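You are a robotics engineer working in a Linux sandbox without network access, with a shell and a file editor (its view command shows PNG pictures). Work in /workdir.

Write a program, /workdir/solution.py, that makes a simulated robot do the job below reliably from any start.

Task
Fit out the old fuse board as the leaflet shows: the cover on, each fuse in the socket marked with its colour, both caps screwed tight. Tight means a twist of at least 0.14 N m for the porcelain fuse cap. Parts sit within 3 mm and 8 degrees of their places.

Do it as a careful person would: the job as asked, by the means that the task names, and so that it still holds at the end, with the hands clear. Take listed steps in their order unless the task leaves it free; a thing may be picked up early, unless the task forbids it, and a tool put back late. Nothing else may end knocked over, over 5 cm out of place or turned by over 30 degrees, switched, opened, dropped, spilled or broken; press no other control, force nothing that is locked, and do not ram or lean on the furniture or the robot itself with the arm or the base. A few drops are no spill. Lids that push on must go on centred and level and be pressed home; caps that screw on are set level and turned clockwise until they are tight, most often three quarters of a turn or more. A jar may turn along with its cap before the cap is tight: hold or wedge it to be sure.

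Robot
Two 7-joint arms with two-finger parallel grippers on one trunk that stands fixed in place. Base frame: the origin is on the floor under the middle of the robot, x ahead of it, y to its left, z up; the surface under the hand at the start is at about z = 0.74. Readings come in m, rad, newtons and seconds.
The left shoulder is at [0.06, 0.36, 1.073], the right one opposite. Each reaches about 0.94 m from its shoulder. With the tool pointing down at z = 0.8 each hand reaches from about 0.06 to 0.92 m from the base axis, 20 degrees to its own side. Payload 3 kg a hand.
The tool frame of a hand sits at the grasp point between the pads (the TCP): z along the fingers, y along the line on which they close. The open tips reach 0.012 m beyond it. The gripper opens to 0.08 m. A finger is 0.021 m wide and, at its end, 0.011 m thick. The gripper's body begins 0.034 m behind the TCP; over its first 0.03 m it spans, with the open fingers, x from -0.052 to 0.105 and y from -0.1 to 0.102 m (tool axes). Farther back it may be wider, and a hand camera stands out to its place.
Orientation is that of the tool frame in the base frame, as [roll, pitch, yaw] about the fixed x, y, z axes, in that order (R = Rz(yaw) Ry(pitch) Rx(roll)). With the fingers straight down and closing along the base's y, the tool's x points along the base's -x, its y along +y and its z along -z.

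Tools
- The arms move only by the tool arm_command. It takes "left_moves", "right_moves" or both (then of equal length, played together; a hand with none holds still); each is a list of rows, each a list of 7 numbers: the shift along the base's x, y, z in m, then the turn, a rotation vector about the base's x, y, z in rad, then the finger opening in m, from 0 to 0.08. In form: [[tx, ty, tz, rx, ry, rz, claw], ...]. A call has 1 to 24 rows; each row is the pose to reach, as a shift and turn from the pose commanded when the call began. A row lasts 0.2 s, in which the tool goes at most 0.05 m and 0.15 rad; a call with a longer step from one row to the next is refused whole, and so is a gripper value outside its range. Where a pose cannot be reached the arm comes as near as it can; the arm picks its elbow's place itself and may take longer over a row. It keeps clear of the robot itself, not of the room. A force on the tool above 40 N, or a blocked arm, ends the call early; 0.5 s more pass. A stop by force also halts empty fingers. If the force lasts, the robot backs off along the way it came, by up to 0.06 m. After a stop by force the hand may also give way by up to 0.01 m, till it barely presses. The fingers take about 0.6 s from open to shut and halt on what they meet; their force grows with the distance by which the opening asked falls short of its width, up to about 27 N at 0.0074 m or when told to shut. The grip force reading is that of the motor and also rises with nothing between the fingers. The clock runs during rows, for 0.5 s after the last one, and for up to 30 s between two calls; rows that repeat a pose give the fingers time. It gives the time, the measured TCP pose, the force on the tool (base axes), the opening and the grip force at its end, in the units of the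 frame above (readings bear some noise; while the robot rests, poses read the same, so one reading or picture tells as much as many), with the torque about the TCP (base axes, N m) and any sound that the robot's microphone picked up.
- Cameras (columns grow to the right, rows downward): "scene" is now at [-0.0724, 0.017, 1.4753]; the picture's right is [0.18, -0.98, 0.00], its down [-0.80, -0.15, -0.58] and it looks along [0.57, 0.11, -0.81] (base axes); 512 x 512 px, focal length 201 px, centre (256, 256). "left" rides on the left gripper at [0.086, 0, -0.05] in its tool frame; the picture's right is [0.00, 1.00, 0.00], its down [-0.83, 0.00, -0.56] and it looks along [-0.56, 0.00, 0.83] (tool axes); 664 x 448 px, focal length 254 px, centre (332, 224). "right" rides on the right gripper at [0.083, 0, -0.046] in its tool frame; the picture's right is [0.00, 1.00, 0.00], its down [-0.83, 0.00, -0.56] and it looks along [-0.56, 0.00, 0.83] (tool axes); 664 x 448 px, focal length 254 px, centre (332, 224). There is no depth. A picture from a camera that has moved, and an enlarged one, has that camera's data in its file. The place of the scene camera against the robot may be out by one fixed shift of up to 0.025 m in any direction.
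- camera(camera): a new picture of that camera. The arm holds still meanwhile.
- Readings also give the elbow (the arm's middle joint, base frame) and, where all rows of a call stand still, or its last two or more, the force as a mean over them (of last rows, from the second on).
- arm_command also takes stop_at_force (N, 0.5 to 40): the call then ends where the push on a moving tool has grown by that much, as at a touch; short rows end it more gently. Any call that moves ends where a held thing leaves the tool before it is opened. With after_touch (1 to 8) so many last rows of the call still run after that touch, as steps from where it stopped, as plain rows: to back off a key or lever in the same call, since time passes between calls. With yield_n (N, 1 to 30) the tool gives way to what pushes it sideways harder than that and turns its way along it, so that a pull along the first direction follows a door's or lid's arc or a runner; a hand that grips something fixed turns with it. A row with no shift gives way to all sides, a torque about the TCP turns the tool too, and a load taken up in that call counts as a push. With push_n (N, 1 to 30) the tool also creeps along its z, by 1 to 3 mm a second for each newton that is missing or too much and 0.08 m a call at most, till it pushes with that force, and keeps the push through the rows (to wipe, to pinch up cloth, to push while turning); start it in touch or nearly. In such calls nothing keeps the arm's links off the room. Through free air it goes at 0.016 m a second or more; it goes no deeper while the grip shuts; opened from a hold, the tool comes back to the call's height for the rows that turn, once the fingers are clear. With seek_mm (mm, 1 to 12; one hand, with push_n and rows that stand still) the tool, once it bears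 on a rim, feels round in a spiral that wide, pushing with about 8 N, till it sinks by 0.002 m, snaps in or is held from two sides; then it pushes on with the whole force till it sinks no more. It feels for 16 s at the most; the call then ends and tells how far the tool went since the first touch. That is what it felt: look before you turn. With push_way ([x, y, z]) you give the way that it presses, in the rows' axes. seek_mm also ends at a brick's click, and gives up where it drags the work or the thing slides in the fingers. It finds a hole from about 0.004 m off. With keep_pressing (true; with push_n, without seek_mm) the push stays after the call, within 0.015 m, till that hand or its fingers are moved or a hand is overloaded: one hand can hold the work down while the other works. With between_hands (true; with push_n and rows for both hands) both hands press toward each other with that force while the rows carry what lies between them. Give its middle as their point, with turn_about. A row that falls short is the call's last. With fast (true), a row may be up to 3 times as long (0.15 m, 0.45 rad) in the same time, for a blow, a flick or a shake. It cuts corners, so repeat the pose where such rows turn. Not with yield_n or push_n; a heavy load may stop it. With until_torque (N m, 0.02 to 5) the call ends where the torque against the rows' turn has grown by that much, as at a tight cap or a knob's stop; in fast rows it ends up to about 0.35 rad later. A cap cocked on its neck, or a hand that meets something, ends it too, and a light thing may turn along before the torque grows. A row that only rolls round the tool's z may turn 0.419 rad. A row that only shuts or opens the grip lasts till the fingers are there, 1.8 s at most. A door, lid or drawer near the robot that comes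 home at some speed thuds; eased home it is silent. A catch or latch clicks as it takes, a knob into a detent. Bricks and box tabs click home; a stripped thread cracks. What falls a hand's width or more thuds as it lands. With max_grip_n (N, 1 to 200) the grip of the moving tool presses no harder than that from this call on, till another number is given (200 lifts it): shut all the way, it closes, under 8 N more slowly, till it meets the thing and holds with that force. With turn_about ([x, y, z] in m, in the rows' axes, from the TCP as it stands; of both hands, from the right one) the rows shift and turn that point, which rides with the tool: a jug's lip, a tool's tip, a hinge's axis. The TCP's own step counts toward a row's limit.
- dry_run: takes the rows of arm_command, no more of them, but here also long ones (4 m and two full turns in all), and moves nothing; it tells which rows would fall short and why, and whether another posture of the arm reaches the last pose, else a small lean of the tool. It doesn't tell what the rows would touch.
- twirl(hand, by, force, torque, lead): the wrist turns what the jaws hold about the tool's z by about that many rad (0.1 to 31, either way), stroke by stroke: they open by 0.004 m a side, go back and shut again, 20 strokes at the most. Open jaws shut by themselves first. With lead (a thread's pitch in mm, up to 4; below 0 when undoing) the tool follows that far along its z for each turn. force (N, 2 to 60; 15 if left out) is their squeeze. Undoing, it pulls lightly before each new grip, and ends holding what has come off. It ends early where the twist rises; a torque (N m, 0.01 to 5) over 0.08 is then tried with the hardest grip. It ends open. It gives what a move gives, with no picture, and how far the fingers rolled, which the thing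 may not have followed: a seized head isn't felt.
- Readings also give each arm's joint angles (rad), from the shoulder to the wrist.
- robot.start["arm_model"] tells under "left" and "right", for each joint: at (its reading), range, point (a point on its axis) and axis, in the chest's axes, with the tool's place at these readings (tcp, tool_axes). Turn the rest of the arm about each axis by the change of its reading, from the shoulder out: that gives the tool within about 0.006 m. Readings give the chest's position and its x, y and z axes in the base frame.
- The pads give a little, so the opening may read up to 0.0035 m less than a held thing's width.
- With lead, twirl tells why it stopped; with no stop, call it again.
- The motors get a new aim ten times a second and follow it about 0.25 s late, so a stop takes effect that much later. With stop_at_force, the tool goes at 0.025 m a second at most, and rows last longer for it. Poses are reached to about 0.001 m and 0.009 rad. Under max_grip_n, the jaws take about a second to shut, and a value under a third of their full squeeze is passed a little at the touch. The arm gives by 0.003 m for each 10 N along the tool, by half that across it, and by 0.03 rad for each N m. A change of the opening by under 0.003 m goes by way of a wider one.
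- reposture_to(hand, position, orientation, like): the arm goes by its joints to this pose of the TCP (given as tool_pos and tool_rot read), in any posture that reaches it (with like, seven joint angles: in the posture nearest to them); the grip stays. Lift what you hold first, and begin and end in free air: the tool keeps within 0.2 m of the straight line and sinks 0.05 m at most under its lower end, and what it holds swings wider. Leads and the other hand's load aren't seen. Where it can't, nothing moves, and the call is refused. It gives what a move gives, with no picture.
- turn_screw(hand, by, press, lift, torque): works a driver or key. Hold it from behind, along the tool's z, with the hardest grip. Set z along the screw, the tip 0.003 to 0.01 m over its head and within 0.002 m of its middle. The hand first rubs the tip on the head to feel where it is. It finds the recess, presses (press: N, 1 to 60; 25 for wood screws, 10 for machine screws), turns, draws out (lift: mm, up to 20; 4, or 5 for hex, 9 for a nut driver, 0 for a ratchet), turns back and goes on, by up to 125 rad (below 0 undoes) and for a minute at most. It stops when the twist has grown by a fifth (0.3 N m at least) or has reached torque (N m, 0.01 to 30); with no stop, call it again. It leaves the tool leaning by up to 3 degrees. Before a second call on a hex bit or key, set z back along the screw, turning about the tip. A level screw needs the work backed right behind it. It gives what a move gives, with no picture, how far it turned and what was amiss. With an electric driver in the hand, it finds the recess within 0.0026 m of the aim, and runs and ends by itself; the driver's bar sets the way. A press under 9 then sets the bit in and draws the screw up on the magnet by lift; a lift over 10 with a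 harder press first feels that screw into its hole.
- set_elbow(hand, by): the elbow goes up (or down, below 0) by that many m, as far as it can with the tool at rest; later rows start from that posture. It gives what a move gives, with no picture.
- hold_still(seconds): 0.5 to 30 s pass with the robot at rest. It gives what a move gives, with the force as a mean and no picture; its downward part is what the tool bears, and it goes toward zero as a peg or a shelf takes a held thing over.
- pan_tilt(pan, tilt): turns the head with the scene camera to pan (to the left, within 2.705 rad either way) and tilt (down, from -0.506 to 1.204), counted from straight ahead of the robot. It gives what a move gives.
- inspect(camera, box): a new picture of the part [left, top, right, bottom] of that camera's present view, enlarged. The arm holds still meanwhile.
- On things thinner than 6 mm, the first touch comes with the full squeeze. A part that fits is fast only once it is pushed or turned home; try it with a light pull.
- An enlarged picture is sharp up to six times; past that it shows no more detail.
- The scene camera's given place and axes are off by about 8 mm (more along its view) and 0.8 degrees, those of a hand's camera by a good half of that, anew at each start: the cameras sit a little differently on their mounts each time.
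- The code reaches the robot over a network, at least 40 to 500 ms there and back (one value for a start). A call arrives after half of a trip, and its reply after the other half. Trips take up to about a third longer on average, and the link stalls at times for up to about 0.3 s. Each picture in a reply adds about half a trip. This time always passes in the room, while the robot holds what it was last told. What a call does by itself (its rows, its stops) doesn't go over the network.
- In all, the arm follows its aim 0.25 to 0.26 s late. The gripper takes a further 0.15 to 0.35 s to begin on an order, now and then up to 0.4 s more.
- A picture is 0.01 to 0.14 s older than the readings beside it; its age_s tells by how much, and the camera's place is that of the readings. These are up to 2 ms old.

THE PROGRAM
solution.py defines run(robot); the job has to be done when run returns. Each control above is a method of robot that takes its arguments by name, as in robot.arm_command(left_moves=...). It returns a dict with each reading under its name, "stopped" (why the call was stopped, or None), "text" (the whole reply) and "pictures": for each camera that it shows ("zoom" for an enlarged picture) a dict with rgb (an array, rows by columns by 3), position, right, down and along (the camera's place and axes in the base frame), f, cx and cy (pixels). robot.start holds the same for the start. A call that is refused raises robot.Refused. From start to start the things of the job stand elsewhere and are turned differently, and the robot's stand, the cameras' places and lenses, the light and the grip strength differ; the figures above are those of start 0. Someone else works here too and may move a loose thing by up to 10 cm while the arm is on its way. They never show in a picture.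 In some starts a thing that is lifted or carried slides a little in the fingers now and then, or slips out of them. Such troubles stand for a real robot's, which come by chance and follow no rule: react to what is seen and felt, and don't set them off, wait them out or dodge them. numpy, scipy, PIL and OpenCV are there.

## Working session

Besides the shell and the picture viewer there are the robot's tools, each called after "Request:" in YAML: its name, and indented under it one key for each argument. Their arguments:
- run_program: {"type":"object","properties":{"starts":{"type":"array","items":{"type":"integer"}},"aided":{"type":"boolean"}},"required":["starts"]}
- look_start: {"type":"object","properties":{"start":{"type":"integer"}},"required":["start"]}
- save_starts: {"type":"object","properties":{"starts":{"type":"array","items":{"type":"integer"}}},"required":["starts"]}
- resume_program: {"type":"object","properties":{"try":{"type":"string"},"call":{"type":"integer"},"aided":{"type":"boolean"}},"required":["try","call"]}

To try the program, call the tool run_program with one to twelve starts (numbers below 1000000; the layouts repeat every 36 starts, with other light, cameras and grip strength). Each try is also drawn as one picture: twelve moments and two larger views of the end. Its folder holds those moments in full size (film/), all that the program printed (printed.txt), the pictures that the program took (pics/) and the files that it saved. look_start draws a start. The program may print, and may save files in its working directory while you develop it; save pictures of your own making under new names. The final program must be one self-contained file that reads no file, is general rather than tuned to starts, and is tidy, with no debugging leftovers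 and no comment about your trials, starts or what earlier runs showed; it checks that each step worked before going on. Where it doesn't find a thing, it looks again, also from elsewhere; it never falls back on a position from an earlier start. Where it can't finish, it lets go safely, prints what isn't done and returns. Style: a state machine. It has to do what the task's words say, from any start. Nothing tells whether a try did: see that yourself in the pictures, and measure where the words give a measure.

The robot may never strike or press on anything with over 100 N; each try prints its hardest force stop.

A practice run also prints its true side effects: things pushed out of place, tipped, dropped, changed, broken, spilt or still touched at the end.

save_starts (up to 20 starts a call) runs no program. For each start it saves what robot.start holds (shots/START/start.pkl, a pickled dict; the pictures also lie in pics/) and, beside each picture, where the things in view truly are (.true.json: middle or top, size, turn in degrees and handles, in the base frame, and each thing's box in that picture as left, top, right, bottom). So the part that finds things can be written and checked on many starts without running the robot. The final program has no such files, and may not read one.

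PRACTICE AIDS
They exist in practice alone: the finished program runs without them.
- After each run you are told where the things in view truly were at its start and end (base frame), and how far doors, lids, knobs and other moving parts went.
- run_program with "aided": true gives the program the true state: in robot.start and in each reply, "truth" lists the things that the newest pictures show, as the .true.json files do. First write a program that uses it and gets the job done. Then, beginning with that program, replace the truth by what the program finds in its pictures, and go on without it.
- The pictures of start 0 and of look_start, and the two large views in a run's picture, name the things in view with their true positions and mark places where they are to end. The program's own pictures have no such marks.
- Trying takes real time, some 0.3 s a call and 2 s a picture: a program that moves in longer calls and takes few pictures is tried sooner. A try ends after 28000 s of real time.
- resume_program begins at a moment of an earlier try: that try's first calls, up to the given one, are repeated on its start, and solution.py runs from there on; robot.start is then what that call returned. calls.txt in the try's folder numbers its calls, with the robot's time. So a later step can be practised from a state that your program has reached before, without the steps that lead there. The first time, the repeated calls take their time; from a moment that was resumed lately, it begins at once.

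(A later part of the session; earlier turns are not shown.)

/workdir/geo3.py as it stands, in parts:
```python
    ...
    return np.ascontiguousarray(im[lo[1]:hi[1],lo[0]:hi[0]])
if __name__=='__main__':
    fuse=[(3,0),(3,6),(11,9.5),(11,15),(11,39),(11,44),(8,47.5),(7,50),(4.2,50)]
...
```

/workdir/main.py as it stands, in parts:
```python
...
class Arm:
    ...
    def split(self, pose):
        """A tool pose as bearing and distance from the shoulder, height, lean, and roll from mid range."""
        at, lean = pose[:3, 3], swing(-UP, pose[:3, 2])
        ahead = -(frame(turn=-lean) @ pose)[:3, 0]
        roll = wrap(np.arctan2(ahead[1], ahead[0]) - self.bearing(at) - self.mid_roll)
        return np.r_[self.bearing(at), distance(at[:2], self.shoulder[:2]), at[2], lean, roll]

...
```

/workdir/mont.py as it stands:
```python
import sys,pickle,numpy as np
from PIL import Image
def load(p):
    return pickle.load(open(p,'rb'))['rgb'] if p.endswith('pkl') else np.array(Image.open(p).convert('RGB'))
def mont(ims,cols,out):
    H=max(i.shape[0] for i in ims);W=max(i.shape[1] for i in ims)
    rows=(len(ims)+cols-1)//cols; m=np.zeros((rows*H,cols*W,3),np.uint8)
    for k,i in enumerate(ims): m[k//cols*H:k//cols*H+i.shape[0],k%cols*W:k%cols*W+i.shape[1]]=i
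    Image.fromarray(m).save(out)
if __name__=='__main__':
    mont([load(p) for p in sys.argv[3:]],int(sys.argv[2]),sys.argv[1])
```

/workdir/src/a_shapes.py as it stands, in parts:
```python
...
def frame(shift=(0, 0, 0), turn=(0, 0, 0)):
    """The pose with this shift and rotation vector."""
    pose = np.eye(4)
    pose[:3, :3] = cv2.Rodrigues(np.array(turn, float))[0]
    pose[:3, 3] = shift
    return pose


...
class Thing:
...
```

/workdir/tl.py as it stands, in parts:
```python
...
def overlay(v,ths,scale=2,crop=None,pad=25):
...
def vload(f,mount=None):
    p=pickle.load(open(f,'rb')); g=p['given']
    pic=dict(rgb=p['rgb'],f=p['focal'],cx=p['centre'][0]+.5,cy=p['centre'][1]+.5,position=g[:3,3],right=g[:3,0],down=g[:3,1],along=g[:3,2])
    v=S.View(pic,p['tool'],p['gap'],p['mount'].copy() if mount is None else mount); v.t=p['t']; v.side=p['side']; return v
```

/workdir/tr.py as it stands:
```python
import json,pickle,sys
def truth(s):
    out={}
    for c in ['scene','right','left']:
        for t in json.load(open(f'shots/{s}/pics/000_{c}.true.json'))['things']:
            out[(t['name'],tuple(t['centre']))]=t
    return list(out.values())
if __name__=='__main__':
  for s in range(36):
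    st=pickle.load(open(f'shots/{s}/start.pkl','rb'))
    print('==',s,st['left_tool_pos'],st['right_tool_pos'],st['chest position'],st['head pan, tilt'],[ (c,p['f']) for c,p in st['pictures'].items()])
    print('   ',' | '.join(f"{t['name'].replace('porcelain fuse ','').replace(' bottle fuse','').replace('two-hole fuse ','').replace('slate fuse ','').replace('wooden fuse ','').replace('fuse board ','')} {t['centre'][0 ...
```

```bash
cd /workdir && cut -c1-210 runs/017_start1/log.txt | head -130
```

```text
0.0 SURVEY [('cover', None)]
      3.6 arm_command 11 rows  pos [0.23, 0.5498, 1.1033] gap 0.0800 F [-0.3, 0.6, -0.1]  
      6.4 arm_command 7 rows  pos [0.4339, 0.0853, 1.0501] gap 0.0802 F [0.0, -0.1, 0.5]  
    v000 whole
    v001 zoom
      9.0 arm_command 8 rows  pos [0.4422, -0.1308, 1.0503] gap 0.0802 F [0.7, 0.6, -1.3]  
    v002 whole
    v003 zoom
      11.7 arm_command 8 rows  pos [0.6285, -0.241, 1.0496] gap 0.0802 F [-0.1, 0.4, -0.4]  
    v004 whole
    v005 zoom
      fit[calibrate] board score 0.95 at [0.6352, -0.0201, 0.74] moved [-0.5 -5.   0. ] tilt 0.0
      fit[calibrate] board score 0.95 at [0.6352, -0.0201, 0.74] moved [-0.  0.  0.] tilt 0.0
   loose: [('cap', [0.747, 0.073], 0.98), ('cover', [0.81, -0.173], 0.97), ('stand', [0.45, 0.087], 0.97), ('cap', [0.432, 0.003], 0.95), ('red fuse', [0.511, 0.099], 0.8), ('green fuse', [0.578, 0.141], 0.64)]
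   leaflets: [([0.794, 0.274], 56)] ('green', 'red') [-3.249  1.596 -3.049  4.48  -4.294 -0.471]
   cpu 8.2
11.7 CHOOSE [('cover', None)]
   plan: cost 0.38 right pick [ 0.244  0.773  0.766  0.     0.    -0.     1.347] gripcost 0.00 spot None
11.7 APPROACH [('cover', None)]
      21.5 arm_command 7 rows  pos [0.8096, -0.1727, 0.8263] gap 0.0677 F [-0.3, -0.3, 0.3]  
    v006 whole
      fit[follow_board] board score 0.89 at [0.6355, -0.0195, 0.74] moved [0.3 0.6 0. ] tilt 0.0
      fit[approach] cover score 0.65 at [0.8101, -0.172, 0.74] moved [-0.6  0.5  0. ] tilt 0.0
   loose: [('cap', [0.747, 0.073], 0.98), ('stand', [0.45, 0.087], 0.97), ('cap', [0.432, 0.003], 0.95), ('cover', [0.81, -0.172], 0.65), ('red fuse', [0.511, 0.099], 0.8), ('green fuse', [0.578, 0.141], 0.64)]
21.5 GRASP [('cover', None)]
      23.4 arm_command 1 rows  pos [0.8103, -0.171, 0.8264] gap 0.0677 F [0.4, -0.2, 0.0]  
      26.4 arm_command 2 rows {'stop_at_force': 4} pos [0.8107, -0.1722, 0.765] gap 0.0677 F [-0.2, 0.3, 0.0]  
    v007 zoom
      fit[grasp] cover score 0.50 at [0.81, -0.1721, 0.74] moved [-0.1 -0.   0. ] tilt 0.0
      28.5 arm_command 1 rows  pos [0.8105, -0.1722, 0.7653] gap 0.0535 F [-0.4, 1.1, 2.2]  
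      29.6 arm_command 2 rows  pos [0.8103, -0.1727, 0.825] gap 0.0535 F [-0.4, 0.2, 0.0]  
29.6 CARRY [('cover', None)]
      32.4 arm_command 8 rows  pos [0.6513, -0.0181, 0.8451] gap 0.0535 F [-0.2, 0.6, -1.0]  
    v008 whole
      fit[follow_board] board score 0.99 at [0.6354, -0.0197, 0.74] moved [-0.  -0.2  0. ] tilt 0.0
    v009 zoom
      fit[measure_hold] cover score 0.69 at [0.6519, -0.0174, 0.8196] moved [ 0.7  0.2 -0.5] tilt 0.0
      fit[measure_hold] cover score 0.50 at [0.6516, -0.0169, 0.8147] moved [ 0.4  0.7 -1.4] tilt 2.6
      fit[measure_hold] cover score 0.36 at [0.6516, -0.0156, 0.8176] moved [0.3 2.  5.5] tilt 3.6
      fit[measure_hold] cover score 0.08 at [0.6517, -0.0175, 0.8073] moved [ 0.5  0.1 -0.8] tilt 0.1
      fit[carry] board score 0.99 at [0.6354, -0.0196, 0.74] moved [-0.1  0.1  0. ] tilt 0.0
32.4 INSERT [('cover', None)]
      34.2 arm_command 1 rows {'stop_at_force': 4} pos [0.6515, -0.0183, 0.8321] gap 0.0535 F [-0.2, -0.2, -1.3]  
      35.0 arm_command 1 rows  pos [0.6505, -0.0187, 0.8319] gap 0.0535 F [0.0, -0.6, -0.3]  
      37.8 arm_command 2 rows {'stop_at_force': 4} pos [0.6507, -0.018, 0.7863] gap 0.0535 F [-0.5, 0.2, -0.9] stopped in row 2 (right hand): the force on the tool changed by as much as was asked; the commanded
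      38.8 arm_command 1 rows  pos [0.6506, -0.018, 0.7862] gap 0.0682 F [0.9, -0.1, -0.2]  
      40.2 arm_command 4 rows  pos [0.6497, -0.0179, 0.8466] gap 0.0682 F [-0.5, -0.6, -0.3]  
40.2 CHECK [('cover', None)]
      41.3 arm_command 1 rows  pos [0.6516, -0.0178, 0.8475] gap 0.0682 F [0.5, 0.0, -0.3]  
    v010 zoom
      fit[seen_in_place] cover score 0.91 at [0.6511, -0.0173, 0.7598] moved [-0.1  0.3 -1.2] tilt 0.0
      fit[seen_in_place] cover score 0.91 at [0.6511, -0.0173, 0.7598] moved [-0.1  0.3 -5.2] tilt 0.0
      fit[seen_in_place] cover score 0.64 at [0.6501, -0.0184, 0.7645] moved [-1.1 -0.7 -4.5] tilt 0.0
      fit[seen_in_place] cover score 0.64 at [0.6501, -0.0184, 0.7646] moved [-1.1 -0.7 -8.4] tilt 0.0
41.3 NEXT_STEP [('cover', None)]
41.3 CHOOSE [('green fuse', 'green')]
   plan: cost 0.03 right pick [ 0.769  0.721  0.781  0.    -0.     0.     0.017] gripcost 0.00 spot None
41.3 APPROACH [('green fuse', 'green')]
      43.8 arm_command 5 rows  pos [0.5788, 0.1406, 0.8403] gap 0.0353 F [0.1, -0.4, -0.2]  
    v011 whole
      fit[follow_board] board score 1.00 at [0.6357, -0.0198, 0.74] moved [ 0.3 -0.2  0. ] tilt 0.0
      fit[approach] green fuse score 0.96 at [0.5788, 0.1407, 0.74] moved [ 0.  -0.1  0. ] tilt 0.0
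   loose: [('cap', [0.747, 0.073], 0.98), ('cap', [0.432, 0.003], 0.95), ('green fuse', [0.579, 0.141], 0.96), ('red fuse', [0.512, 0.099], 0.92), ('stand', [0.45, 0.088], 0.91)]
43.8 GRASP [('green fuse', 'green')]
      45.8 arm_command 1 rows  pos [0.5788, 0.1405, 0.841] gap 0.0353 F [0.3, 0.5, 0.0]  
      48.8 arm_command 2 rows {'stop_at_force': 4} pos [0.579, 0.1413, 0.7811] gap 0.0353 F [0.7, -0.1, 0.3]  
    v012 zoom
      fit[grasp] green fuse score 0.69 at [0.579, 0.14, 0.74] moved [ 0.2 -0.7  0. ] tilt 0.0
      49.9 arm_command 1 rows  pos [0.5794, 0.1399, 0.7814] gap 0.0353 F [0.5, 0.1, 0.4]  
      51.1 arm_command 1 rows  pos [0.5795, 0.14, 0.7817] gap 0.0206 F [-0.1, -0.1, 0.4]  
      52.1 arm_command 2 rows  pos [0.579, 0.1409, 0.8414] gap 0.0206 F [0.0, 0.2, -0.4]  
52.1 CARRY [('green fuse', 'green')]
      54.2 arm_command 5 rows  pos [0.6483, 0.0128, 0.86] gap 0.0206 F [-0.2, 0.7, 0.0]  
    v013 whole
      fit[follow_board] board score 0.91 at [0.6354, -0.0201, 0.74] moved [-0.3 -0.3  0. ] tilt 0.0
    v014 zoom
      fit[measure_hold] green fuse score 0.78 at [0.6484, 0.0135, 0.8175] moved [-0.   0.5 -1.1] tilt 0.7
      fit[measure_hold] green fuse score 0.78 at [0.6484, 0.0135, 0.8175] moved [-0.   0.6  2.9] tilt 0.7
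      fit[measure_hold] green fuse score 0.15 at [0.6492, 0.0179, 0.8103] moved [ 0.8  5.  -0.3] tilt 2.9
      fit[measure_hold] green fuse score 0.15 at [0.6487, 0.0179, 0.8063] moved [ 0.3  5.  -0.3] tilt 2.7
      fit[carry] board score 0.92 at [0.6354, -0.0199, 0.74] moved [-0.   0.1  0. ] tilt 0.0
54.2 INSERT [('green fuse', 'green')]
      55.9 arm_command 1 rows {'stop_at_force': 4} pos [0.6472, 0.013, 0.8498] gap 0.0206 F [0.2, -0.2, -0.3]  
      57.5 arm_command 1 rows {'stop_at_force': 4} pos [0.6472, 0.0122, 0.8247] gap 0.0206 F [-0.3, -0.2, 0.0]  
      58.3 arm_command 1 rows  pos [0.6471, 0.0123, 0.8259] gap 0.0206 F [0.2, 0.5, -0.5]  
      59.7 arm_command 1 rows {'stop_at_force': 4} pos [0.6472, 0.0123, 0.8154] gap 0.0206 F [0.2, -0.9, 0.7] stopped in row 1 (right hand): the force on the tool changed by as much as was asked; the commanded 
      61.0 arm_command 1 rows  pos [0.6471, 0.0123, 0.8153] gap 0.0353 F [0.0, -0.7, 0.3]  
      62.4 arm_command 4 rows  pos [0.646, 0.0122, 0.8754] gap 0.0353 F [1.0, -0.2, -0.1]  
62.4 CHECK [('green fuse', 'green')]
      63.4 arm_command 1 rows  pos [0.6475, 0.0131, 0.8755] gap 0.0353 F [-0.1, -0.1, 0.6]  
    v015 zoom
      fit[seen_in_place] green fuse score 0.97 at [0.6476, 0.0128, 0.7686] moved [ 0.1  0.  -0.4] tilt 0.0
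      fit[seen_in_place] green fuse score 0.97 at [0.6476, 0.0127, 0.7687] moved [ 0.1 -0.  -4.3] tilt 0.0
      fit[seen_in_place] green fuse score 0.98 at [0.6476, 0.0127, 0.7688] moved [ 0.1 -0.1 -8.2] tilt 0.0
      fit[seen_in_place] green fuse score 0.00 at [0.6475, 0.0128, 0.781] moved [0. 0. 0.] tilt 0.0
63.4 NEXT_STEP [('green fuse', 'green')]
63.4 CHOOSE [('red fuse', 'red')]
   plan: cost 0.30 right pick [ 0.794  0.644  0.781  0.    -0.     0.    -0.794] gripcost 0.00 spot None
63.4 APPROACH [('red fuse', 'red')]
      66.1 arm_command 5 rows  pos [0.5122, 0.0982, 0.8419] gap 0.0353 F [1.1, -0.3, -1.2]  
    v016 whole
      fit[follow_board] board score 0.89 at [0.6356, -0.02, 0.74] moved [ 0.2 -0.1  0. ] tilt 0.0
      fit[approach] red fuse score 0.91 at [0.5114, 0.0988, 0.74] moved [-0.  -0.1  0. ] tilt 0.0
   loose: [('cap', [0.747, 0.073], 0.98), ('cap', [0.432, 0.003], 0.95), ('stand', [0.45, 0.088], 0.91), ('red fuse', [0.511, 0.099], 0.91)]
66.1 GRASP [('red fuse', 'red')]
      68.2 arm_command 1 rows  pos [0.512, 0.0994, 0.8407] gap 0.0353 F [0.1, -0.1, -0.3]  
      71.2 arm_command 2 rows {'stop_at_force': 4} pos [0.5106, 0.099, 0.7816] gap 0.0353 F [-0.5, 0.4, 0.7]  
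    v017 zoom
      fit[grasp] red fuse score 0.75 at [0.511, 0.0983, 0.74] moved [-0.4 -0.4  0. ] tilt 0.0
      72.4 arm_command 1 rows  pos [0.5106, 0.0991, 0.7816] gap 0.0203 F [-0.9, 0.0, -0.6]  
      73.4 arm_command 2 rows  pos [0.5107, 0.0992, 0.8417] gap 0.0203 F [-0.1, 0.5, -0.6]  
73.4 CARRY [('red fuse', 'red')]
      75.9 arm_command 7 rows  pos [0.6548, -0.0489, 0.8599] gap 0.0203 F [-0.4, 0.7, -0.5]  
    v018 whole
      fit[follow_board] board score 0.94 at [0.6353, -0.0198, 0.74] moved [-0.3  0.2  0. ] tilt 0.0
    v019 zoom
      fit[measure_hold] red fuse score 0.91 at [0.6557, -0.0486, 0.8182] moved [ 0.7  0.4 -0.1] tilt 0.7
      fit[measure_hold] red fuse score 0.90 at [0.6557, -0.0485, 0.8182] moved [0.7 0.4 3.9] tilt 0.7
      fit[measure_hold] red fuse score 0.10 at [0.6561, -0.0464, 0.8083] moved [ 1.1  2.5 -2. ] tilt 1.3
      fit[measure_hold] red fuse score 0.12 at [0.6562, -0.0471, 0.805] moved [ 1.1  1.9 -1.3] tilt 0.8
      fit[carry] board score 0.93 at [0.6353, -0.0198, 0.74] moved [-0.  0.  0.] tilt 0.0
75.9 INSERT [('red fuse', 'red')]
      77.7 arm_command 1 rows {'stop_at_force': 4} pos [0.6548, -0.0483, 0.8485] gap 0.0203 F [-1.2, 0.1, 0.7]  
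      78.5 arm_command 1 rows  pos [0.6544, -0.0488, 0.8483] gap 0.0203 F [0.6, 0.1, -0.4]  
      80.1 arm_command 1 rows {'stop_at_force': 4} pos [0.6558, -0.0492, 0.8246] gap 0.0203 F [0.8, -0.5, -1.2]  
      80.9 arm_command 1 rows  pos [0.6541, -0.0493, 0.8252] gap 0.0203 F [0.3, -1.2, 0.3]  
      81.7 arm_command 1 rows  pos [0.654, -0.0496, 0.8239] gap 0.0203 F [1.2, 0.1, -0.8]  
      82.5 arm_command 1 rows  pos [0.654, -0.0497, 0.8253] gap 0.0203 F [-0.7, 0.4, 0.4]  
      83.3 arm_command 1 rows  pos [0.6538, -0.0487, 0.8252] gap 0.0203 F [0.0, 0.4, -0.6]  
      84.2 arm_command 1 rows  pos [0.6548, -0.0484, 0.8247] gap 0.0203 F [0.5, -0.3, -0.9]  
```

```bash
cd /workdir && cut -c1-250 runs/017_start1/log.txt | sed -n '165,230p' | grep -v "arm_command 1 rows  pos"; echo; grep -n -E "^[0-9]|!!|FORCE|twirl|fit\[(grasp|seen)" runs/017_start8/log.txt | cut -c1-220 | sed -n '1,75p'
```

```text
      fit[measure_hold] cap score 0.68 at [0.6462, 0.0139, 0.8193] moved [0.6 0.2 3.7] tilt 0.8
      fit[measure_hold] cap score 0.19 at [0.6457, 0.0139, 0.8105] moved [ 0.1  0.2 -1.1] tilt 1.6
      fit[measure_hold] cap score 0.23 at [0.6458, 0.0145, 0.8088] moved [0.2 0.8 1.2] tilt 0.2
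      fit[carry] board score 0.88 at [0.6354, -0.02, 0.74] moved [0.  0.1 0. ] tilt 0.0
108.2 INSERT [('cap', 'green')]
      110.0 arm_command 1 rows {'stop_at_force': 4} pos [0.6469, 0.0121, 0.8324] gap 0.0328 F [-0.6, 0.6, -1.1]  
      111.2 arm_command 1 rows {'stop_at_force': 4} pos [0.647, 0.0122, 0.8267] gap 0.0328 F [0.2, 1.1, -0.6] stopped in row 1 (right hand): the force on the tool changed by as much as was asked; the commanded pose now lies on the row's line, as far 
      113.9 arm_command 4 rows  pos [0.6483, 0.025, 0.8848] gap 0.0478 F [0.4, -0.2, -0.1]  
113.9 CHECK [('cap', 'green')]
      115.2 arm_command 2 rows  pos [0.6479, 0.0125, 0.8786] gap 0.0478 F [-1.1, -0.3, 0.6]  
    v025 zoom
      fit[seen_in_place] cap score 0.92 at [0.6475, 0.0126, 0.8007] moved [-0.1 -0.1  8.2] tilt 0.0
      fit[seen_in_place] cap score 0.92 at [0.6475, 0.0126, 0.8008] moved [-0.1 -0.1  4.3] tilt 0.0
      fit[seen_in_place] cap score 0.91 at [0.6475, 0.0125, 0.8009] moved [-0.1 -0.2  0.4] tilt 0.0
      fit[seen_in_place] cap score 0.92 at [0.6475, 0.0124, 0.801] moved [-0.1 -0.4 -3.5] tilt 0.0
115.2 TIGHTEN [('cap', 'green')]
      119.6 arm_command 2 rows {'stop_at_force': 4} pos [0.6481, 0.012, 0.8246] gap 0.0478 F [-0.1, -0.1, 0.6]  
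      188.0 twirl 0 rows {'hand': 'right', 'by': 20, 'lead': 3.6, 'torque': 0.2} pos [0.6463, 0.0136, 0.8168] gap 0.0508 F [0.0, 0.4, -0.2] the twist at the wrist rose to the torque asked for fingers rolled: 14.713
      190.7 arm_command 4 rows  pos [0.6455, 0.0149, 0.8771] gap 0.0480 F [-0.2, -0.8, 0.2]  
190.7 CHECK [('cap', 'green')]
      194.9 arm_command 14 rows  pos [0.6484, 0.0117, 0.8774] gap 0.0480 F [0.9, 0.2, 0.1]  
    v026 zoom
      fit[seen_in_place] cap score 0.79 at [0.6476, 0.0126, 0.792] moved [ 0.  -0.2 -0.5] tilt 0.0
      fit[seen_in_place] cap score 0.79 at [0.6476, 0.0125, 0.7921] moved [ 0.  -0.2 -4.4] tilt 0.0
      fit[seen_in_place] cap score 0.14 at [0.6479, 0.0126, 0.7998] moved [ 0.3 -0.2 -0.7] tilt 0.0
      fit[seen_in_place] cap score 0.12 at [0.6478, 0.0126, 0.804] moved [ 0.2 -0.1 -0.5] tilt 0.0
194.9 NEXT_STEP [('cap', 'green')]
194.9 CHOOSE [('cap', 'red')]
   plan: cost 0.12 right pick [ 0.773  0.52   0.763  0.    -0.     0.    -0.773] gripcost 0.00 spot None
194.9 APPROACH [('cap', 'red')]
      197.6 arm_command 6 rows  pos [0.4321, 0.0028, 0.8225] gap 0.0480 F [-0.5, 0.4, 0.0]  
    v027 whole
      fit[follow_board] board score 0.93 at [0.6356, -0.02, 0.74] moved [ 0.2 -0.1  0. ] tilt 0.0
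      fit[approach] cap score 0.97 at [0.4318, 0.0037, 0.74] moved [0. 0. 0.] tilt 0.0
   loose: [('cap', [0.432, 0.004], 0.97), ('stand', [0.45, 0.088], 0.91)]
197.6 GRASP [('cap', 'red')]
      202.5 arm_command 2 rows {'stop_at_force': 4} pos [0.432, 0.0041, 0.762] gap 0.0480 F [1.4, 0.3, 0.2]  
    v028 zoom
      fit[grasp] cap score 0.49 at [0.4315, 0.0035, 0.74] moved [-0.3 -0.2  0. ] tilt 0.0
      204.9 arm_command 2 rows  pos [0.4313, 0.004, 0.8221] gap 0.0333 F [-0.7, 1.2, 0.1]  
204.9 CARRY [('cap', 'red')]
      207.3 arm_command 6 rows  pos [0.6547, -0.0485, 0.8414] gap 0.0333 F [-0.1, 0.3, 0.0]  
    v029 whole
      fit[follow_board] board score 0.88 at [0.6371, -0.0208, 0.74] moved [ 1.5 -0.8  0. ] tilt 0.0
    v030 zoom
      fit[measure_hold] cap score 0.87 at [0.655, -0.0484, 0.8196] moved [0.4 1.  0.1] tilt 1.2
      fit[measure_hold] cap score 0.17 at [0.6554, -0.0492, 0.815] moved [ 0.8  0.2 -0.4] tilt 1.1
      fit[measure_hold] cap score 0.27 at [0.656, -0.0462, 0.8113] moved [ 1.4  3.2 -0.1] tilt 2.4
      fit[measure_hold] cap score 0.06 at [0.6548, -0.0502, 0.8068] moved [ 0.2 -0.8 -0.6] tilt 1.3
      fit[carry] board score 0.84 at [0.6371, -0.0206, 0.74] moved [0.  0.2 0. ] tilt 0.0
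207.3 INSERT [('cap', 'red')]
      209.2 arm_command 1 rows {'stop_at_force': 4} pos [0.6564, -0.0484, 0.8275] gap 0.0333 F [0.3, -0.1, 0.3]  
      213.7 arm_command 1 rows {'stop_at_force': 4} pos [0.6567, -0.0492, 0.8224] gap 0.0333 F [0.2, -0.5, 0.4] stopped in row 1 (right hand): the force on the tool changed by as much as was asked; the commanded pose now lies on the row's line, as fa

1:0.0 SURVEY [('cover', None)]
17:12.9 CHOOSE [('cover', None)]
19:12.9 APPROACH [('cover', None)]
25:22.1 GRASP [('cover', None)]
29:      fit[grasp] cover score 0.61 at [0.4538, -0.4576, 0.74] moved [-0.2  0.3  0. ] tilt 0.0
32:30.6 CARRY [('cover', None)]
42:34.2 INSERT [('cover', None)]
54:48.4 CHECK [('cover', None)]
57:      fit[seen_in_place] cover score 0.78 at [0.4389, -0.1699, 0.7602] moved [-0.3 -0.  -0.8] tilt 0.0
58:      fit[seen_in_place] cover score 0.79 at [0.4389, -0.1699, 0.7603] moved [-0.3 -0.  -4.7] tilt 0.0
59:      fit[seen_in_place] cover score 0.79 at [0.4389, -0.1699, 0.7603] moved [-0.2 -0.1 -8.7] tilt 0.0
60:      fit[seen_in_place] cover score 0.19 at [0.439, -0.17, 0.7758] moved [-0.1 -0.2  2.8] tilt 0.0
61:49.6 NEXT_STEP [('cover', None)]
62:49.6 CHOOSE [('green fuse', 'green')]
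64:49.6 APPROACH [('green fuse', 'green')]
70:54.2 GRASP [('green fuse', 'green')]
74:      fit[grasp] green fuse score 0.85 at [0.3335, -0.0702, 0.74] moved [ 0.  -0.3  0. ] tilt 0.0
78:63.5 CARRY [('green fuse', 'green')]
88:66.3 INSERT [('green fuse', 'green')]
101:80.7 CHECK [('green fuse', 'green')]
104:      fit[seen_in_place] green fuse score 1.00 at [0.4388, -0.201, 0.7696] moved [ 0.2 -0.   0.6] tilt 0.0
105:      fit[seen_in_place] green fuse score 1.00 at [0.4387, -0.2011, 0.7696] moved [ 0.2 -0.1 -3.4] tilt 0.0
106:      fit[seen_in_place] green fuse score 0.18 at [0.4387, -0.2012, 0.7772] moved [ 0.2 -0.1  0.2] tilt 0.0
107:      fit[seen_in_place] green fuse score 0.12 at [0.4388, -0.2012, 0.782] moved [ 0.2 -0.2  1. ] tilt 0.0
108:81.8 NEXT_STEP [('green fuse', 'green')]
109:81.8 CHOOSE [('red fuse', 'red')]
111:81.8 APPROACH [('red fuse', 'red')]
117:86.9 GRASP [('red fuse', 'red')]
121:      fit[grasp] red fuse score 0.87 at [0.4438, 0.016, 0.74] moved [-0.1 -0.1  0. ] tilt 0.0
125:95.9 CARRY [('red fuse', 'red')]
135:99.9 INSERT [('red fuse', 'red')]
147:113.5 CHECK [('red fuse', 'red')]
150:      fit[seen_in_place] red fuse score 1.00 at [0.4399, -0.1393, 0.7697] moved [ 0.3 -0.1  0.7] tilt 0.0
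151:      fit[seen_in_place] red fuse score 1.00 at [0.4399, -0.1394, 0.7698] moved [ 0.3 -0.1 -3.2] tilt 0.0
152:      fit[seen_in_place] red fuse score 0.30 at [0.4399, -0.1394, 0.7753] moved [ 0.3 -0.1 -1.7] tilt 0.0
153:      fit[seen_in_place] red fuse score 0.22 at [0.4397, -0.1393, 0.7805] moved [ 0.  -0.  -0.5] tilt 0.0
154:114.6 NEXT_STEP [('red fuse', 'red')]
155:114.6 CHOOSE [('cap', 'green')]
157:114.6 APPROACH [('cap', 'green')]
163:117.6 GRASP [('cap', 'green')]
167:      fit[grasp] cap score 0.47 at [0.5085, -0.3255, 0.74] moved [-0.2  0.4  0. ] tilt 0.0
171:126.5 CARRY [('cap', 'green')]
181:128.6 INSERT [('cap', 'green')]
188:136.5 CHECK [('cap', 'green')]
191:      fit[seen_in_place] cap score 0.27 at [0.4379, -0.2011, 0.7962] moved [-0.  -0.4  3.7] tilt 0.0
192:      fit[seen_in_place] cap score 0.94 at [0.4379, -0.2014, 0.8019] moved [-0.  -0.7  5.4] tilt 0.0
193:      fit[seen_in_place] cap score 0.94 at [0.4379, -0.2014, 0.8019] moved [-0.  -0.7  1.4] tilt 0.0
194:      fit[seen_in_place] cap score 0.91 at [0.4379, -0.2015, 0.8021] moved [-0.1 -0.9 -2.4] tilt 0.0
195:137.6 TIGHTEN [('cap', 'green')]
199:      220.9 twirl 0 rows {'hand': 'right', 'by': 20, 'lead': 3.6, 'torque': 0.2} pos [0.4375, -0.2009, 0.8182] gap 0.0509 F [-0.1, -0.3, -0.1] the twist at the wrist rose to the torque asked for fingers rolled: 15.34
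202:223.8 CHECK [('cap', 'green')]
205:      fit[seen_in_place] cap score 0.78 at [0.4377, -0.2011, 0.7924] moved [-0.2 -0.5 -0.1] tilt 0.0
206:      fit[seen_in_place] cap score 0.79 at [0.4377, -0.2012, 0.7925] moved [-0.2 -0.5 -4. ] tilt 0.0
207:      fit[seen_in_place] cap score 0.21 at [0.4377, -0.2007, 0.8022] moved [-0.3  0.   1.7] tilt 0.0
208:      fit[seen_in_place] cap score 0.20 at [0.4379, -0.2008, 0.8025] moved [-0.  -0.1 -2. ] tilt 0.0
209:226.7 NEXT_STEP [('cap', 'green')]
210:226.7 CHOOSE [('cap', 'red')]
212:226.7 APPROACH [('cap', 'red')]
218:232.2 GRASP [('cap', 'red')]
222:      fit[grasp] cap score 0.34 at [0.5221, 0.1292, 0.74] moved [ 0.1 -0.3  0. ] tilt 0.0
223:  !! Setback('the cap is not between the fingers')
224:237.5 RECOVER [('cap', 'red')]
227:240.3 CHOOSE [('cap', 'red')]
229:240.3 APPROACH [('cap', 'red')]
235:241.6 GRASP [('cap', 'red')]
239:      fit[grasp] cap score 0.31 at [0.5221, 0.1297, 0.74] moved [-0.1  0.   0. ] tilt 0.0
240:  !! Setback('the cap is not between the fingers')
241:246.7 RECOVER [('cap', 'red')]
244:249.5 CHOOSE [('cap', 'red')]
246:249.5 APPROACH [('cap', 'red')]
252:250.8 GRASP [('cap', 'red')]
256:      fit[grasp] cap score 0.30 at [0.5221, 0.1293, 0.74] moved [ 0.1 -0.3  0. ] tilt 0.0
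257:  !! Setback('the cap is not between the fingers')
258:255.9 RECOVER [('cap', 'red')]
261:258.7 CHOOSE [('cap', 'red')]
```

```bash
cd /workdir && for s in 8 17; do echo == $s; grep -n -B3 -A2 -i -E "above|40 N|too high|blocked|FORCE;|force on the tool (rose|passed|was)" runs/017_start$s/log.txt | cut -c1-330 | head -30; done; grep -h -o -E "stopped in row [0-9]+ \([a-z ]+\): [^;]*" runs/017*/log.txt | sed 's/row [0-9]*//' | sort | uniq -c; grep -n -A14 "twirl" runs/017_start17/log.txt | cut -c1-200 | tail -22
```

```text
== 8
95-      74.8 arm_command 1 rows  pos [0.439, -0.2016, 0.8234] gap 0.0202 F [0.6, 0.1, 0.2]  
96-      75.8 arm_command 1 rows  pos [0.4395, -0.2013, 0.8242] gap 0.0202 F [-0.1, -0.4, -0.7]  
97-      76.7 arm_command 1 rows  pos [0.4388, -0.2011, 0.8238] gap 0.0202 F [-0.3, -0.5, 1.0]  
98:      78.1 arm_command 1 rows {'stop_at_force': 4} pos [0.4384, -0.2014, 0.8152] gap 0.0202 F [-1.0, 0.4, 0.0] stopped in row 1 (right hand): the force on the tool passed its limit at 40 N (the readings are from after the stop); the commanded pose is now the measured one 
99-      79.2 arm_command 1 rows  pos [0.4383, -0.2014, 0.8152] gap 0.0353 F [0.5, -0.2, -0.7]  
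100-      80.7 arm_command 4 rows  pos [0.4401, -0.2009, 0.8757] gap 0.0353 F [-0.1, -0.8, 0.4]  
== 17
113-      82.7 arm_command 1 rows  pos [0.507, -0.1838, 0.8241] gap 0.0199 F [0.2, 1.0, -0.4]  
114-      83.5 arm_command 1 rows  pos [0.506, -0.1834, 0.8238] gap 0.0199 F [0.2, -0.3, 0.6]  
115-      84.7 arm_command 1 rows {'stop_at_force': 4} pos [0.5059, -0.1833, 0.8189] gap 0.0199 F [-0.1, -0.4, -0.2] stopped in row 1 (right hand): the force on the tool changed by as much as was asked; the commanded pose now lies on the row's line, as far along as the tool got 
116:      90.0 arm_command 4 rows {'push_n': 6, 'seek_mm': 3, 'push_way': [0, 0, -1]} pos [0.5064, -0.1837, 0.815] gap 0.0199 F [0.5, 0.5, 0.0] stopped in row 4 (right hand): the force on the tool passed its limit at 40 N (the readings are from after the stop); the commanded pose is now the measured one the right tool went since
117-      91.0 arm_command 1 rows  pos [0.5063, -0.1838, 0.815] gap 0.0351 F [0.5, 0.2, 1.1]  
118-      92.5 arm_command 4 rows  pos [0.5065, -0.183, 0.8749] gap 0.0351 F [0.5, -0.4, -1.3]  
--
160-      114.7 arm_command 1 rows  pos [0.556, -0.146, 0.8245] gap 0.0201 F [0.0, -0.1, 0.2]  
161-      115.5 arm_command 1 rows  pos [0.5561, -0.1461, 0.8245] gap 0.0201 F [-0.4, -0.4, 0.2]  
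162-      116.3 arm_command 1 rows  pos [0.5561, -0.1461, 0.8245] gap 0.0201 F [-0.3, 0.4, 0.1]  
163:      117.6 arm_command 1 rows {'stop_at_force': 4} pos [0.5564, -0.1469, 0.8153] gap 0.0201 F [1.1, 1.0, -0.2] stopped in row 1 (right hand): the force on the tool passed its limit at 40 N (the readings are from after the stop); the commanded pose is now the measured one 
164-      118.8 arm_command 1 rows  pos [0.5563, -0.1469, 0.8153] gap 0.0352 F [0.1, 0.5, 1.0]  
165-      120.2 arm_command 4 rows  pos [0.557, -0.1465, 0.8753] gap 0.0352 F [-0.5, 0.3, -0.8]  
      1 stopped in  (right hand): it sank and bears again, or is held from two sides
     16 stopped in  (right hand): the force on the tool changed by as much as was asked
      3 stopped in  (right hand): the force on the tool passed its limit at 40 N (the readings are from after the stop)
231-      fit[seen_in_place] cap score 0.12 at [0.5065, -0.1837, 0.8031] moved [-0.1 -0.  -1.4] tilt 0.0
232-224.3 NEXT_STEP [('cap', 'green')]
233-224.3 CHOOSE [('cap', 'red')]
234-   plan: cost 0.05 right pick [ 0.826  0.557  0.763  0.    -0.     0.    -0.041] gripcost 0.00 spot None
235-224.3 APPROACH [('cap', 'red')]
236-      227.4 arm_command 6 rows  pos [0.4365, 0.0505, 0.8249] gap 0.0481 F [-0.4, 0.1, -0.5]  
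--
288:      342.1 twirl 0 rows {'hand': 'right', 'by': 20, 'lead': 3.6, 'torque': 0.2} pos [0.5538, -0.1478, 0.8225] gap 0.0792 F [4.7, 5.3, 0.8] the twist at the wrist rose to the torque asked for fing
289-      343.3 arm_command 1 rows  pos [0.5524, -0.1506, 0.8213] gap 0.0483 F [-0.1, -0.4, 0.0]  
290-      344.7 arm_command 4 rows  pos [0.5508, -0.1504, 0.8806] gap 0.0483 F [0.0, 0.3, 0.3]  
291-344.7 CHECK [('cap', 'red')]
292-      349.0 arm_command 15 rows  pos [0.5572, -0.148, 0.8774] gap 0.0483 F [0.3, -0.5, 0.5]  
293-    v034 zoom
294-      fit[seen_in_place] cap score 0.09 at [0.556, -0.1472, 0.7888] moved [-0.1 -0.  -3.7] tilt 0.0
295-      fit[seen_in_place] cap score 0.00 at [0.5562, -0.1472, 0.7953] moved [ 0.1 -0.1 -1.2] tilt 0.0
296-      fit[seen_in_place] cap score 0.06 at [0.5559, -0.147, 0.8035] moved [-0.3  0.2  3. ] tilt 0.0
297-      fit[seen_in_place] cap score 0.08 at [0.5561, -0.1471, 0.8049] moved [-0.1 -0.   0.4] tilt 0.0
298-  !! Setback('the cap is not in its place')
299-349.0 RECOVER [('cap', 'red')]
300-      350.1 arm_command 1 rows  pos [0.557, -0.1478, 0.8775] gap 0.0483 F [0.1, -0.4, 0.4]  
301-350.1 CHOOSE [('cap', 'red')]
302-   plan: cost 0.05 right pick [ 0.825  0.557  0.763  0.    -0.     0.    -0.04 ] gripcost 0.00 spot None
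```

```bash
cd /workdir && cat > ov.py <<'EOF'
# overlay: python3 ov.py out.png  run:vNNN:kind:x,y,z[,yaw] ...
import sys
from tl import *
def one(spec):
    parts=spec.split(':'); v=vload(f'runs/{parts[0]}/v{int(parts[1]):03d}.pkl')
    if len(parts)==2: return np.uint8(v.rgb)
    c=[float(x) for x in parts[3].split(',')]
    th=S.Thing(parts[2].replace('_',' '),S.frame(c[:3],(0,0,np.radians(c[3]) if len(c)>3 else 0)))
    im=overlay(v,[th],1); im[v.masked>0]=im[v.masked>0]*0.7
    return im
if __name__=='__main__': mont([one(s) for s in sys.argv[3:]],int(sys.argv[2]),sys.argv[1])
EOF
grep -n -B1 "fit\[grasp\]" runs/017_start17/log.txt | cut -c1-120 | head -30;  grep -n -B1 "fit\[grasp\] cap" runs/017_start8/log.txt | cut -c1-120 | head -6
```

```text
28-    v007 zoom
29:      fit[grasp] cover score 0.36 at [0.5779, 0.0353, 0.74] moved [ 0.5 -1.8  0. ] tilt 0.0
--
45-    v009 zoom
46:      fit[grasp] cover score 0.57 at [0.578, 0.0361, 0.74] moved [-0.1  0.3  0. ] tilt 0.0
--
87-    v014 zoom
88:      fit[grasp] green fuse score 0.84 at [0.4655, 0.1012, 0.74] moved [ 0. -1.  0.] tilt 0.0
--
138-    v019 zoom
139:      fit[grasp] red fuse score 0.80 at [0.5345, 0.1782, 0.74] moved [ 0.1 -0.6  0. ] tilt 0.0
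--
185-    v024 zoom
186:      fit[grasp] cap score 0.50 at [0.3616, -0.1171, 0.74] moved [-0.2 -0.6  0. ] tilt 0.0
--
245-    v030 zoom
246:      fit[grasp] cap score 0.42 at [0.4378, 0.0485, 0.74] moved [-0.1 -0.6  0. ] tilt 0.0
--
357-    v045 zoom
358:      fit[grasp] cap score 0.09 at [0.4339, -0.4838, 0.74] moved [0.2 1.7 0. ] tilt 0.0
166-    v022 zoom
167:      fit[grasp] cap score 0.47 at [0.5085, -0.3255, 0.74] moved [-0.2  0.4  0. ] tilt 0.0
--
221-    v028 zoom
222:      fit[grasp] cap score 0.34 at [0.5221, 0.1292, 0.74] moved [ 0.1 -0.3  0. ] tilt 0.0
--
```

```bash
cd /workdir && python3 ov.py /tmp/m.png 3 017_start17:7:cover:0.578,0.036,0.74,85 017_start17:9:cover:0.578,0.036,0.74,85 017_start8:28:cap:0.5221,0.1292,0.74 017_start8:22:cap:0.5085,-0.3255,0.74 017_start17:34 017_start17:14:green_fuse:0.4655,0.1012,0.74; sed -n 1,54p runs/012_start17/printed.txt | grep -E "turn|more|still" | cut -c1-190
```

```text
turn0 t 254.9 [ 0.5055 -0.183   0.8248] err [-0.3  0.5 -0.2] [ 0.002 -0.001 -1.   ] F [0.0, -0.6, 3.2] T [-0.02, -0.01, 0.0] op 0.0326 43.7 []
turn1 t 257.5 [ 0.5051 -0.1827  0.8242] err [-0.7  0.8 -0.8] [ 0.002 -0.003 -2.   ] F [0.2, 1.1, 0.2] T [0.04, -0.03, 0.0] op 0.0326 43.9 []
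turn2 t 260.1 [ 0.5051 -0.1826  0.8237] err [-0.7  0.9 -1.3] [ 0.    -0.004 -3.003] F [-1.2, -0.7, 3.3] T [-0.02, -0.01, -0.01] op 0.0326 44.3 []
turn0 t 267.6 [ 0.5052 -0.1828  0.8209] err [-0.6  0.7 -4.1] [ 0.    -0.004 -1.007] F [-0.2, 0.0, 2.3] T [0.02, 0.03, 0.02] op 0.0326 43.5 []
turn1 t 270.2 [ 0.5053 -0.1827  0.8205] err [-0.5  0.8 -4.5] [-2.000e-03 -4.000e-03 -2.003e+00] F [-0.5, 1.4, 2.8] T [0.02, 0.02, 0.03] op 0.0326 44.1 []
turn2 t 272.9 [ 0.5052 -0.1825  0.8199] err [-0.6  1.  -5.1] [-4.000e-03 -3.000e-03 -3.006e+00] F [0.3, 0.5, 1.8] T [-0.02, 0.02, 0.03] op 0.0326 43.7 []
turn0 t 280.8 [ 0.5053 -0.1833  0.8187] err [-0.5  0.2 -6.3] [ 3.000e-03 -1.000e-03 -1.002e+00] F [-3.1, 1.4, 0.7] T [0.03, -0.03, -0.01] op 0.033 43.9 []
turn1 t 283.4 [ 0.5047 -0.1827  0.8181] err [-1.1  0.8 -6.9] [ 1.000e-03 -5.000e-03 -2.006e+00] F [-4.5, 0.4, 2.0] T [0.01, 0.0, -0.03] op 0.033 43.5 []
turn2 t 286.2 [ 0.505  -0.1823  0.8176] err [-0.8  1.2 -7.4] [-2.000e-03 -6.000e-03 -2.956e+00] F [-1.1, 0.3, 0.5] T [-0.03, -0.01, -0.15] op 0.0329 43.7 stopped in row 10 (right hand): the 
still t 288.8 [ 0.505  -0.1823  0.8176] err [-0.8  1.2 -7.4] [-1.000e-03 -7.000e-03 -2.955e+00] F [-0.6, -0.8, 0.0] T [-0.06, 0.03, -0.05] op 0.0329 43.6 []
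still t 291.4 [ 0.505  -0.1823  0.8176] err [-0.8  1.2 -7.4] [-2.000e-03 -6.000e-03 -2.953e+00] F [-0.4, 0.1, -0.2] T [-0.03, 0.03, -0.05] op 0.0329 43.8 []
still t 293.9 [ 0.505  -0.1823  0.8176] err [-0.8  1.2 -7.4] [-2.000e-03 -6.000e-03 -2.953e+00] F [0.5, -0.5, -0.1] T [-0.06, -0.04, -0.03] op 0.0329 44.5 []
more0 t 296.2 [ 0.505  -0.1823  0.8176] err [-0.8  1.2 -7.4] [-1.00e-03 -7.00e-03 -2.97e+00] F [-0.9, -1.0, -0.3] T [-0.02, -0.01, 0.15] op 0.0329 43.9 []
more1 t 298.4 [ 0.505  -0.1823  0.8176] err [-0.8  1.2 -7.4] [-1.000e-03 -7.000e-03 -2.988e+00] F [0.7, 0.7, 0.6] T [0.02, -0.03, 0.13] op 0.0329 44.3 []
more2 t 300.6 [ 0.505  -0.1823  0.8176] err [-0.8  1.2 -7.4] [ 1.000e-03 -5.000e-03 -3.012e+00] F [-0.5, 0.1, 0.9] T [0.02, -0.03, 0.11] op 0.0329 44.1 []
more3 t 302.8 [ 0.505  -0.1823  0.8176] err [-0.8  1.2 -7.4] [ 1.000e-03 -5.000e-03 -3.029e+00] F [0.2, -1.0, -0.1] T [-0.03, -0.01, 0.16] op 0.033 43.7 []
more4 t 305.0 [ 0.505  -0.1823  0.8176] err [-0.8  1.2 -7.4] [ 3.000e-03 -2.000e-03 -3.051e+00] F [2.0, 3.3, 0.2] T [0.05, 0.03, 0.13] op 0.033 43.8 []
more5 t 307.2 [ 0.5051 -0.1823  0.8176] err [-0.7  1.2 -7.4] [ 1.000e-03 -3.000e-03 -3.066e+00] F [0.6, 2.3, -0.2] T [0.0, 0.03, 0.13] op 0.033 44.1 []
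more6 t 309.4 [ 0.5051 -0.1823  0.8176] err [-0.7  1.2 -7.4] [ 2.000e-03 -2.000e-03 -3.084e+00] F [-1.3, 3.9, -0.5] T [0.02, -0.08, 0.18] op 0.033 44.2 []
more7 t 311.6 [ 0.5051 -0.1822  0.8176] err [-0.7  1.3 -7.4] [ 1.000e-03 -3.000e-03 -3.105e+00] F [0.8, -1.1, 0.4] T [-0.04, 0.0, 0.17] op 0.033 43.4 []
more8 t 313.8 [ 0.5051 -0.1822  0.8175] err [-0.7  1.3 -7.5] [ 3.000e-03 -2.000e-03 -3.128e+00] F [0.0, -0.3, 0.6] T [0.02, 0.03, 0.18] op 0.033 43.7 []
more9 t 316.0 [ 0.5051 -0.1822  0.8175] err [-0.7  1.3 -7.5] [-0.000e+00  2.000e-03  3.136e+00] F [-0.5, -0.3, 0.3] T [-0.01, 0.01, 0.21] op 0.033 43.4 []
```

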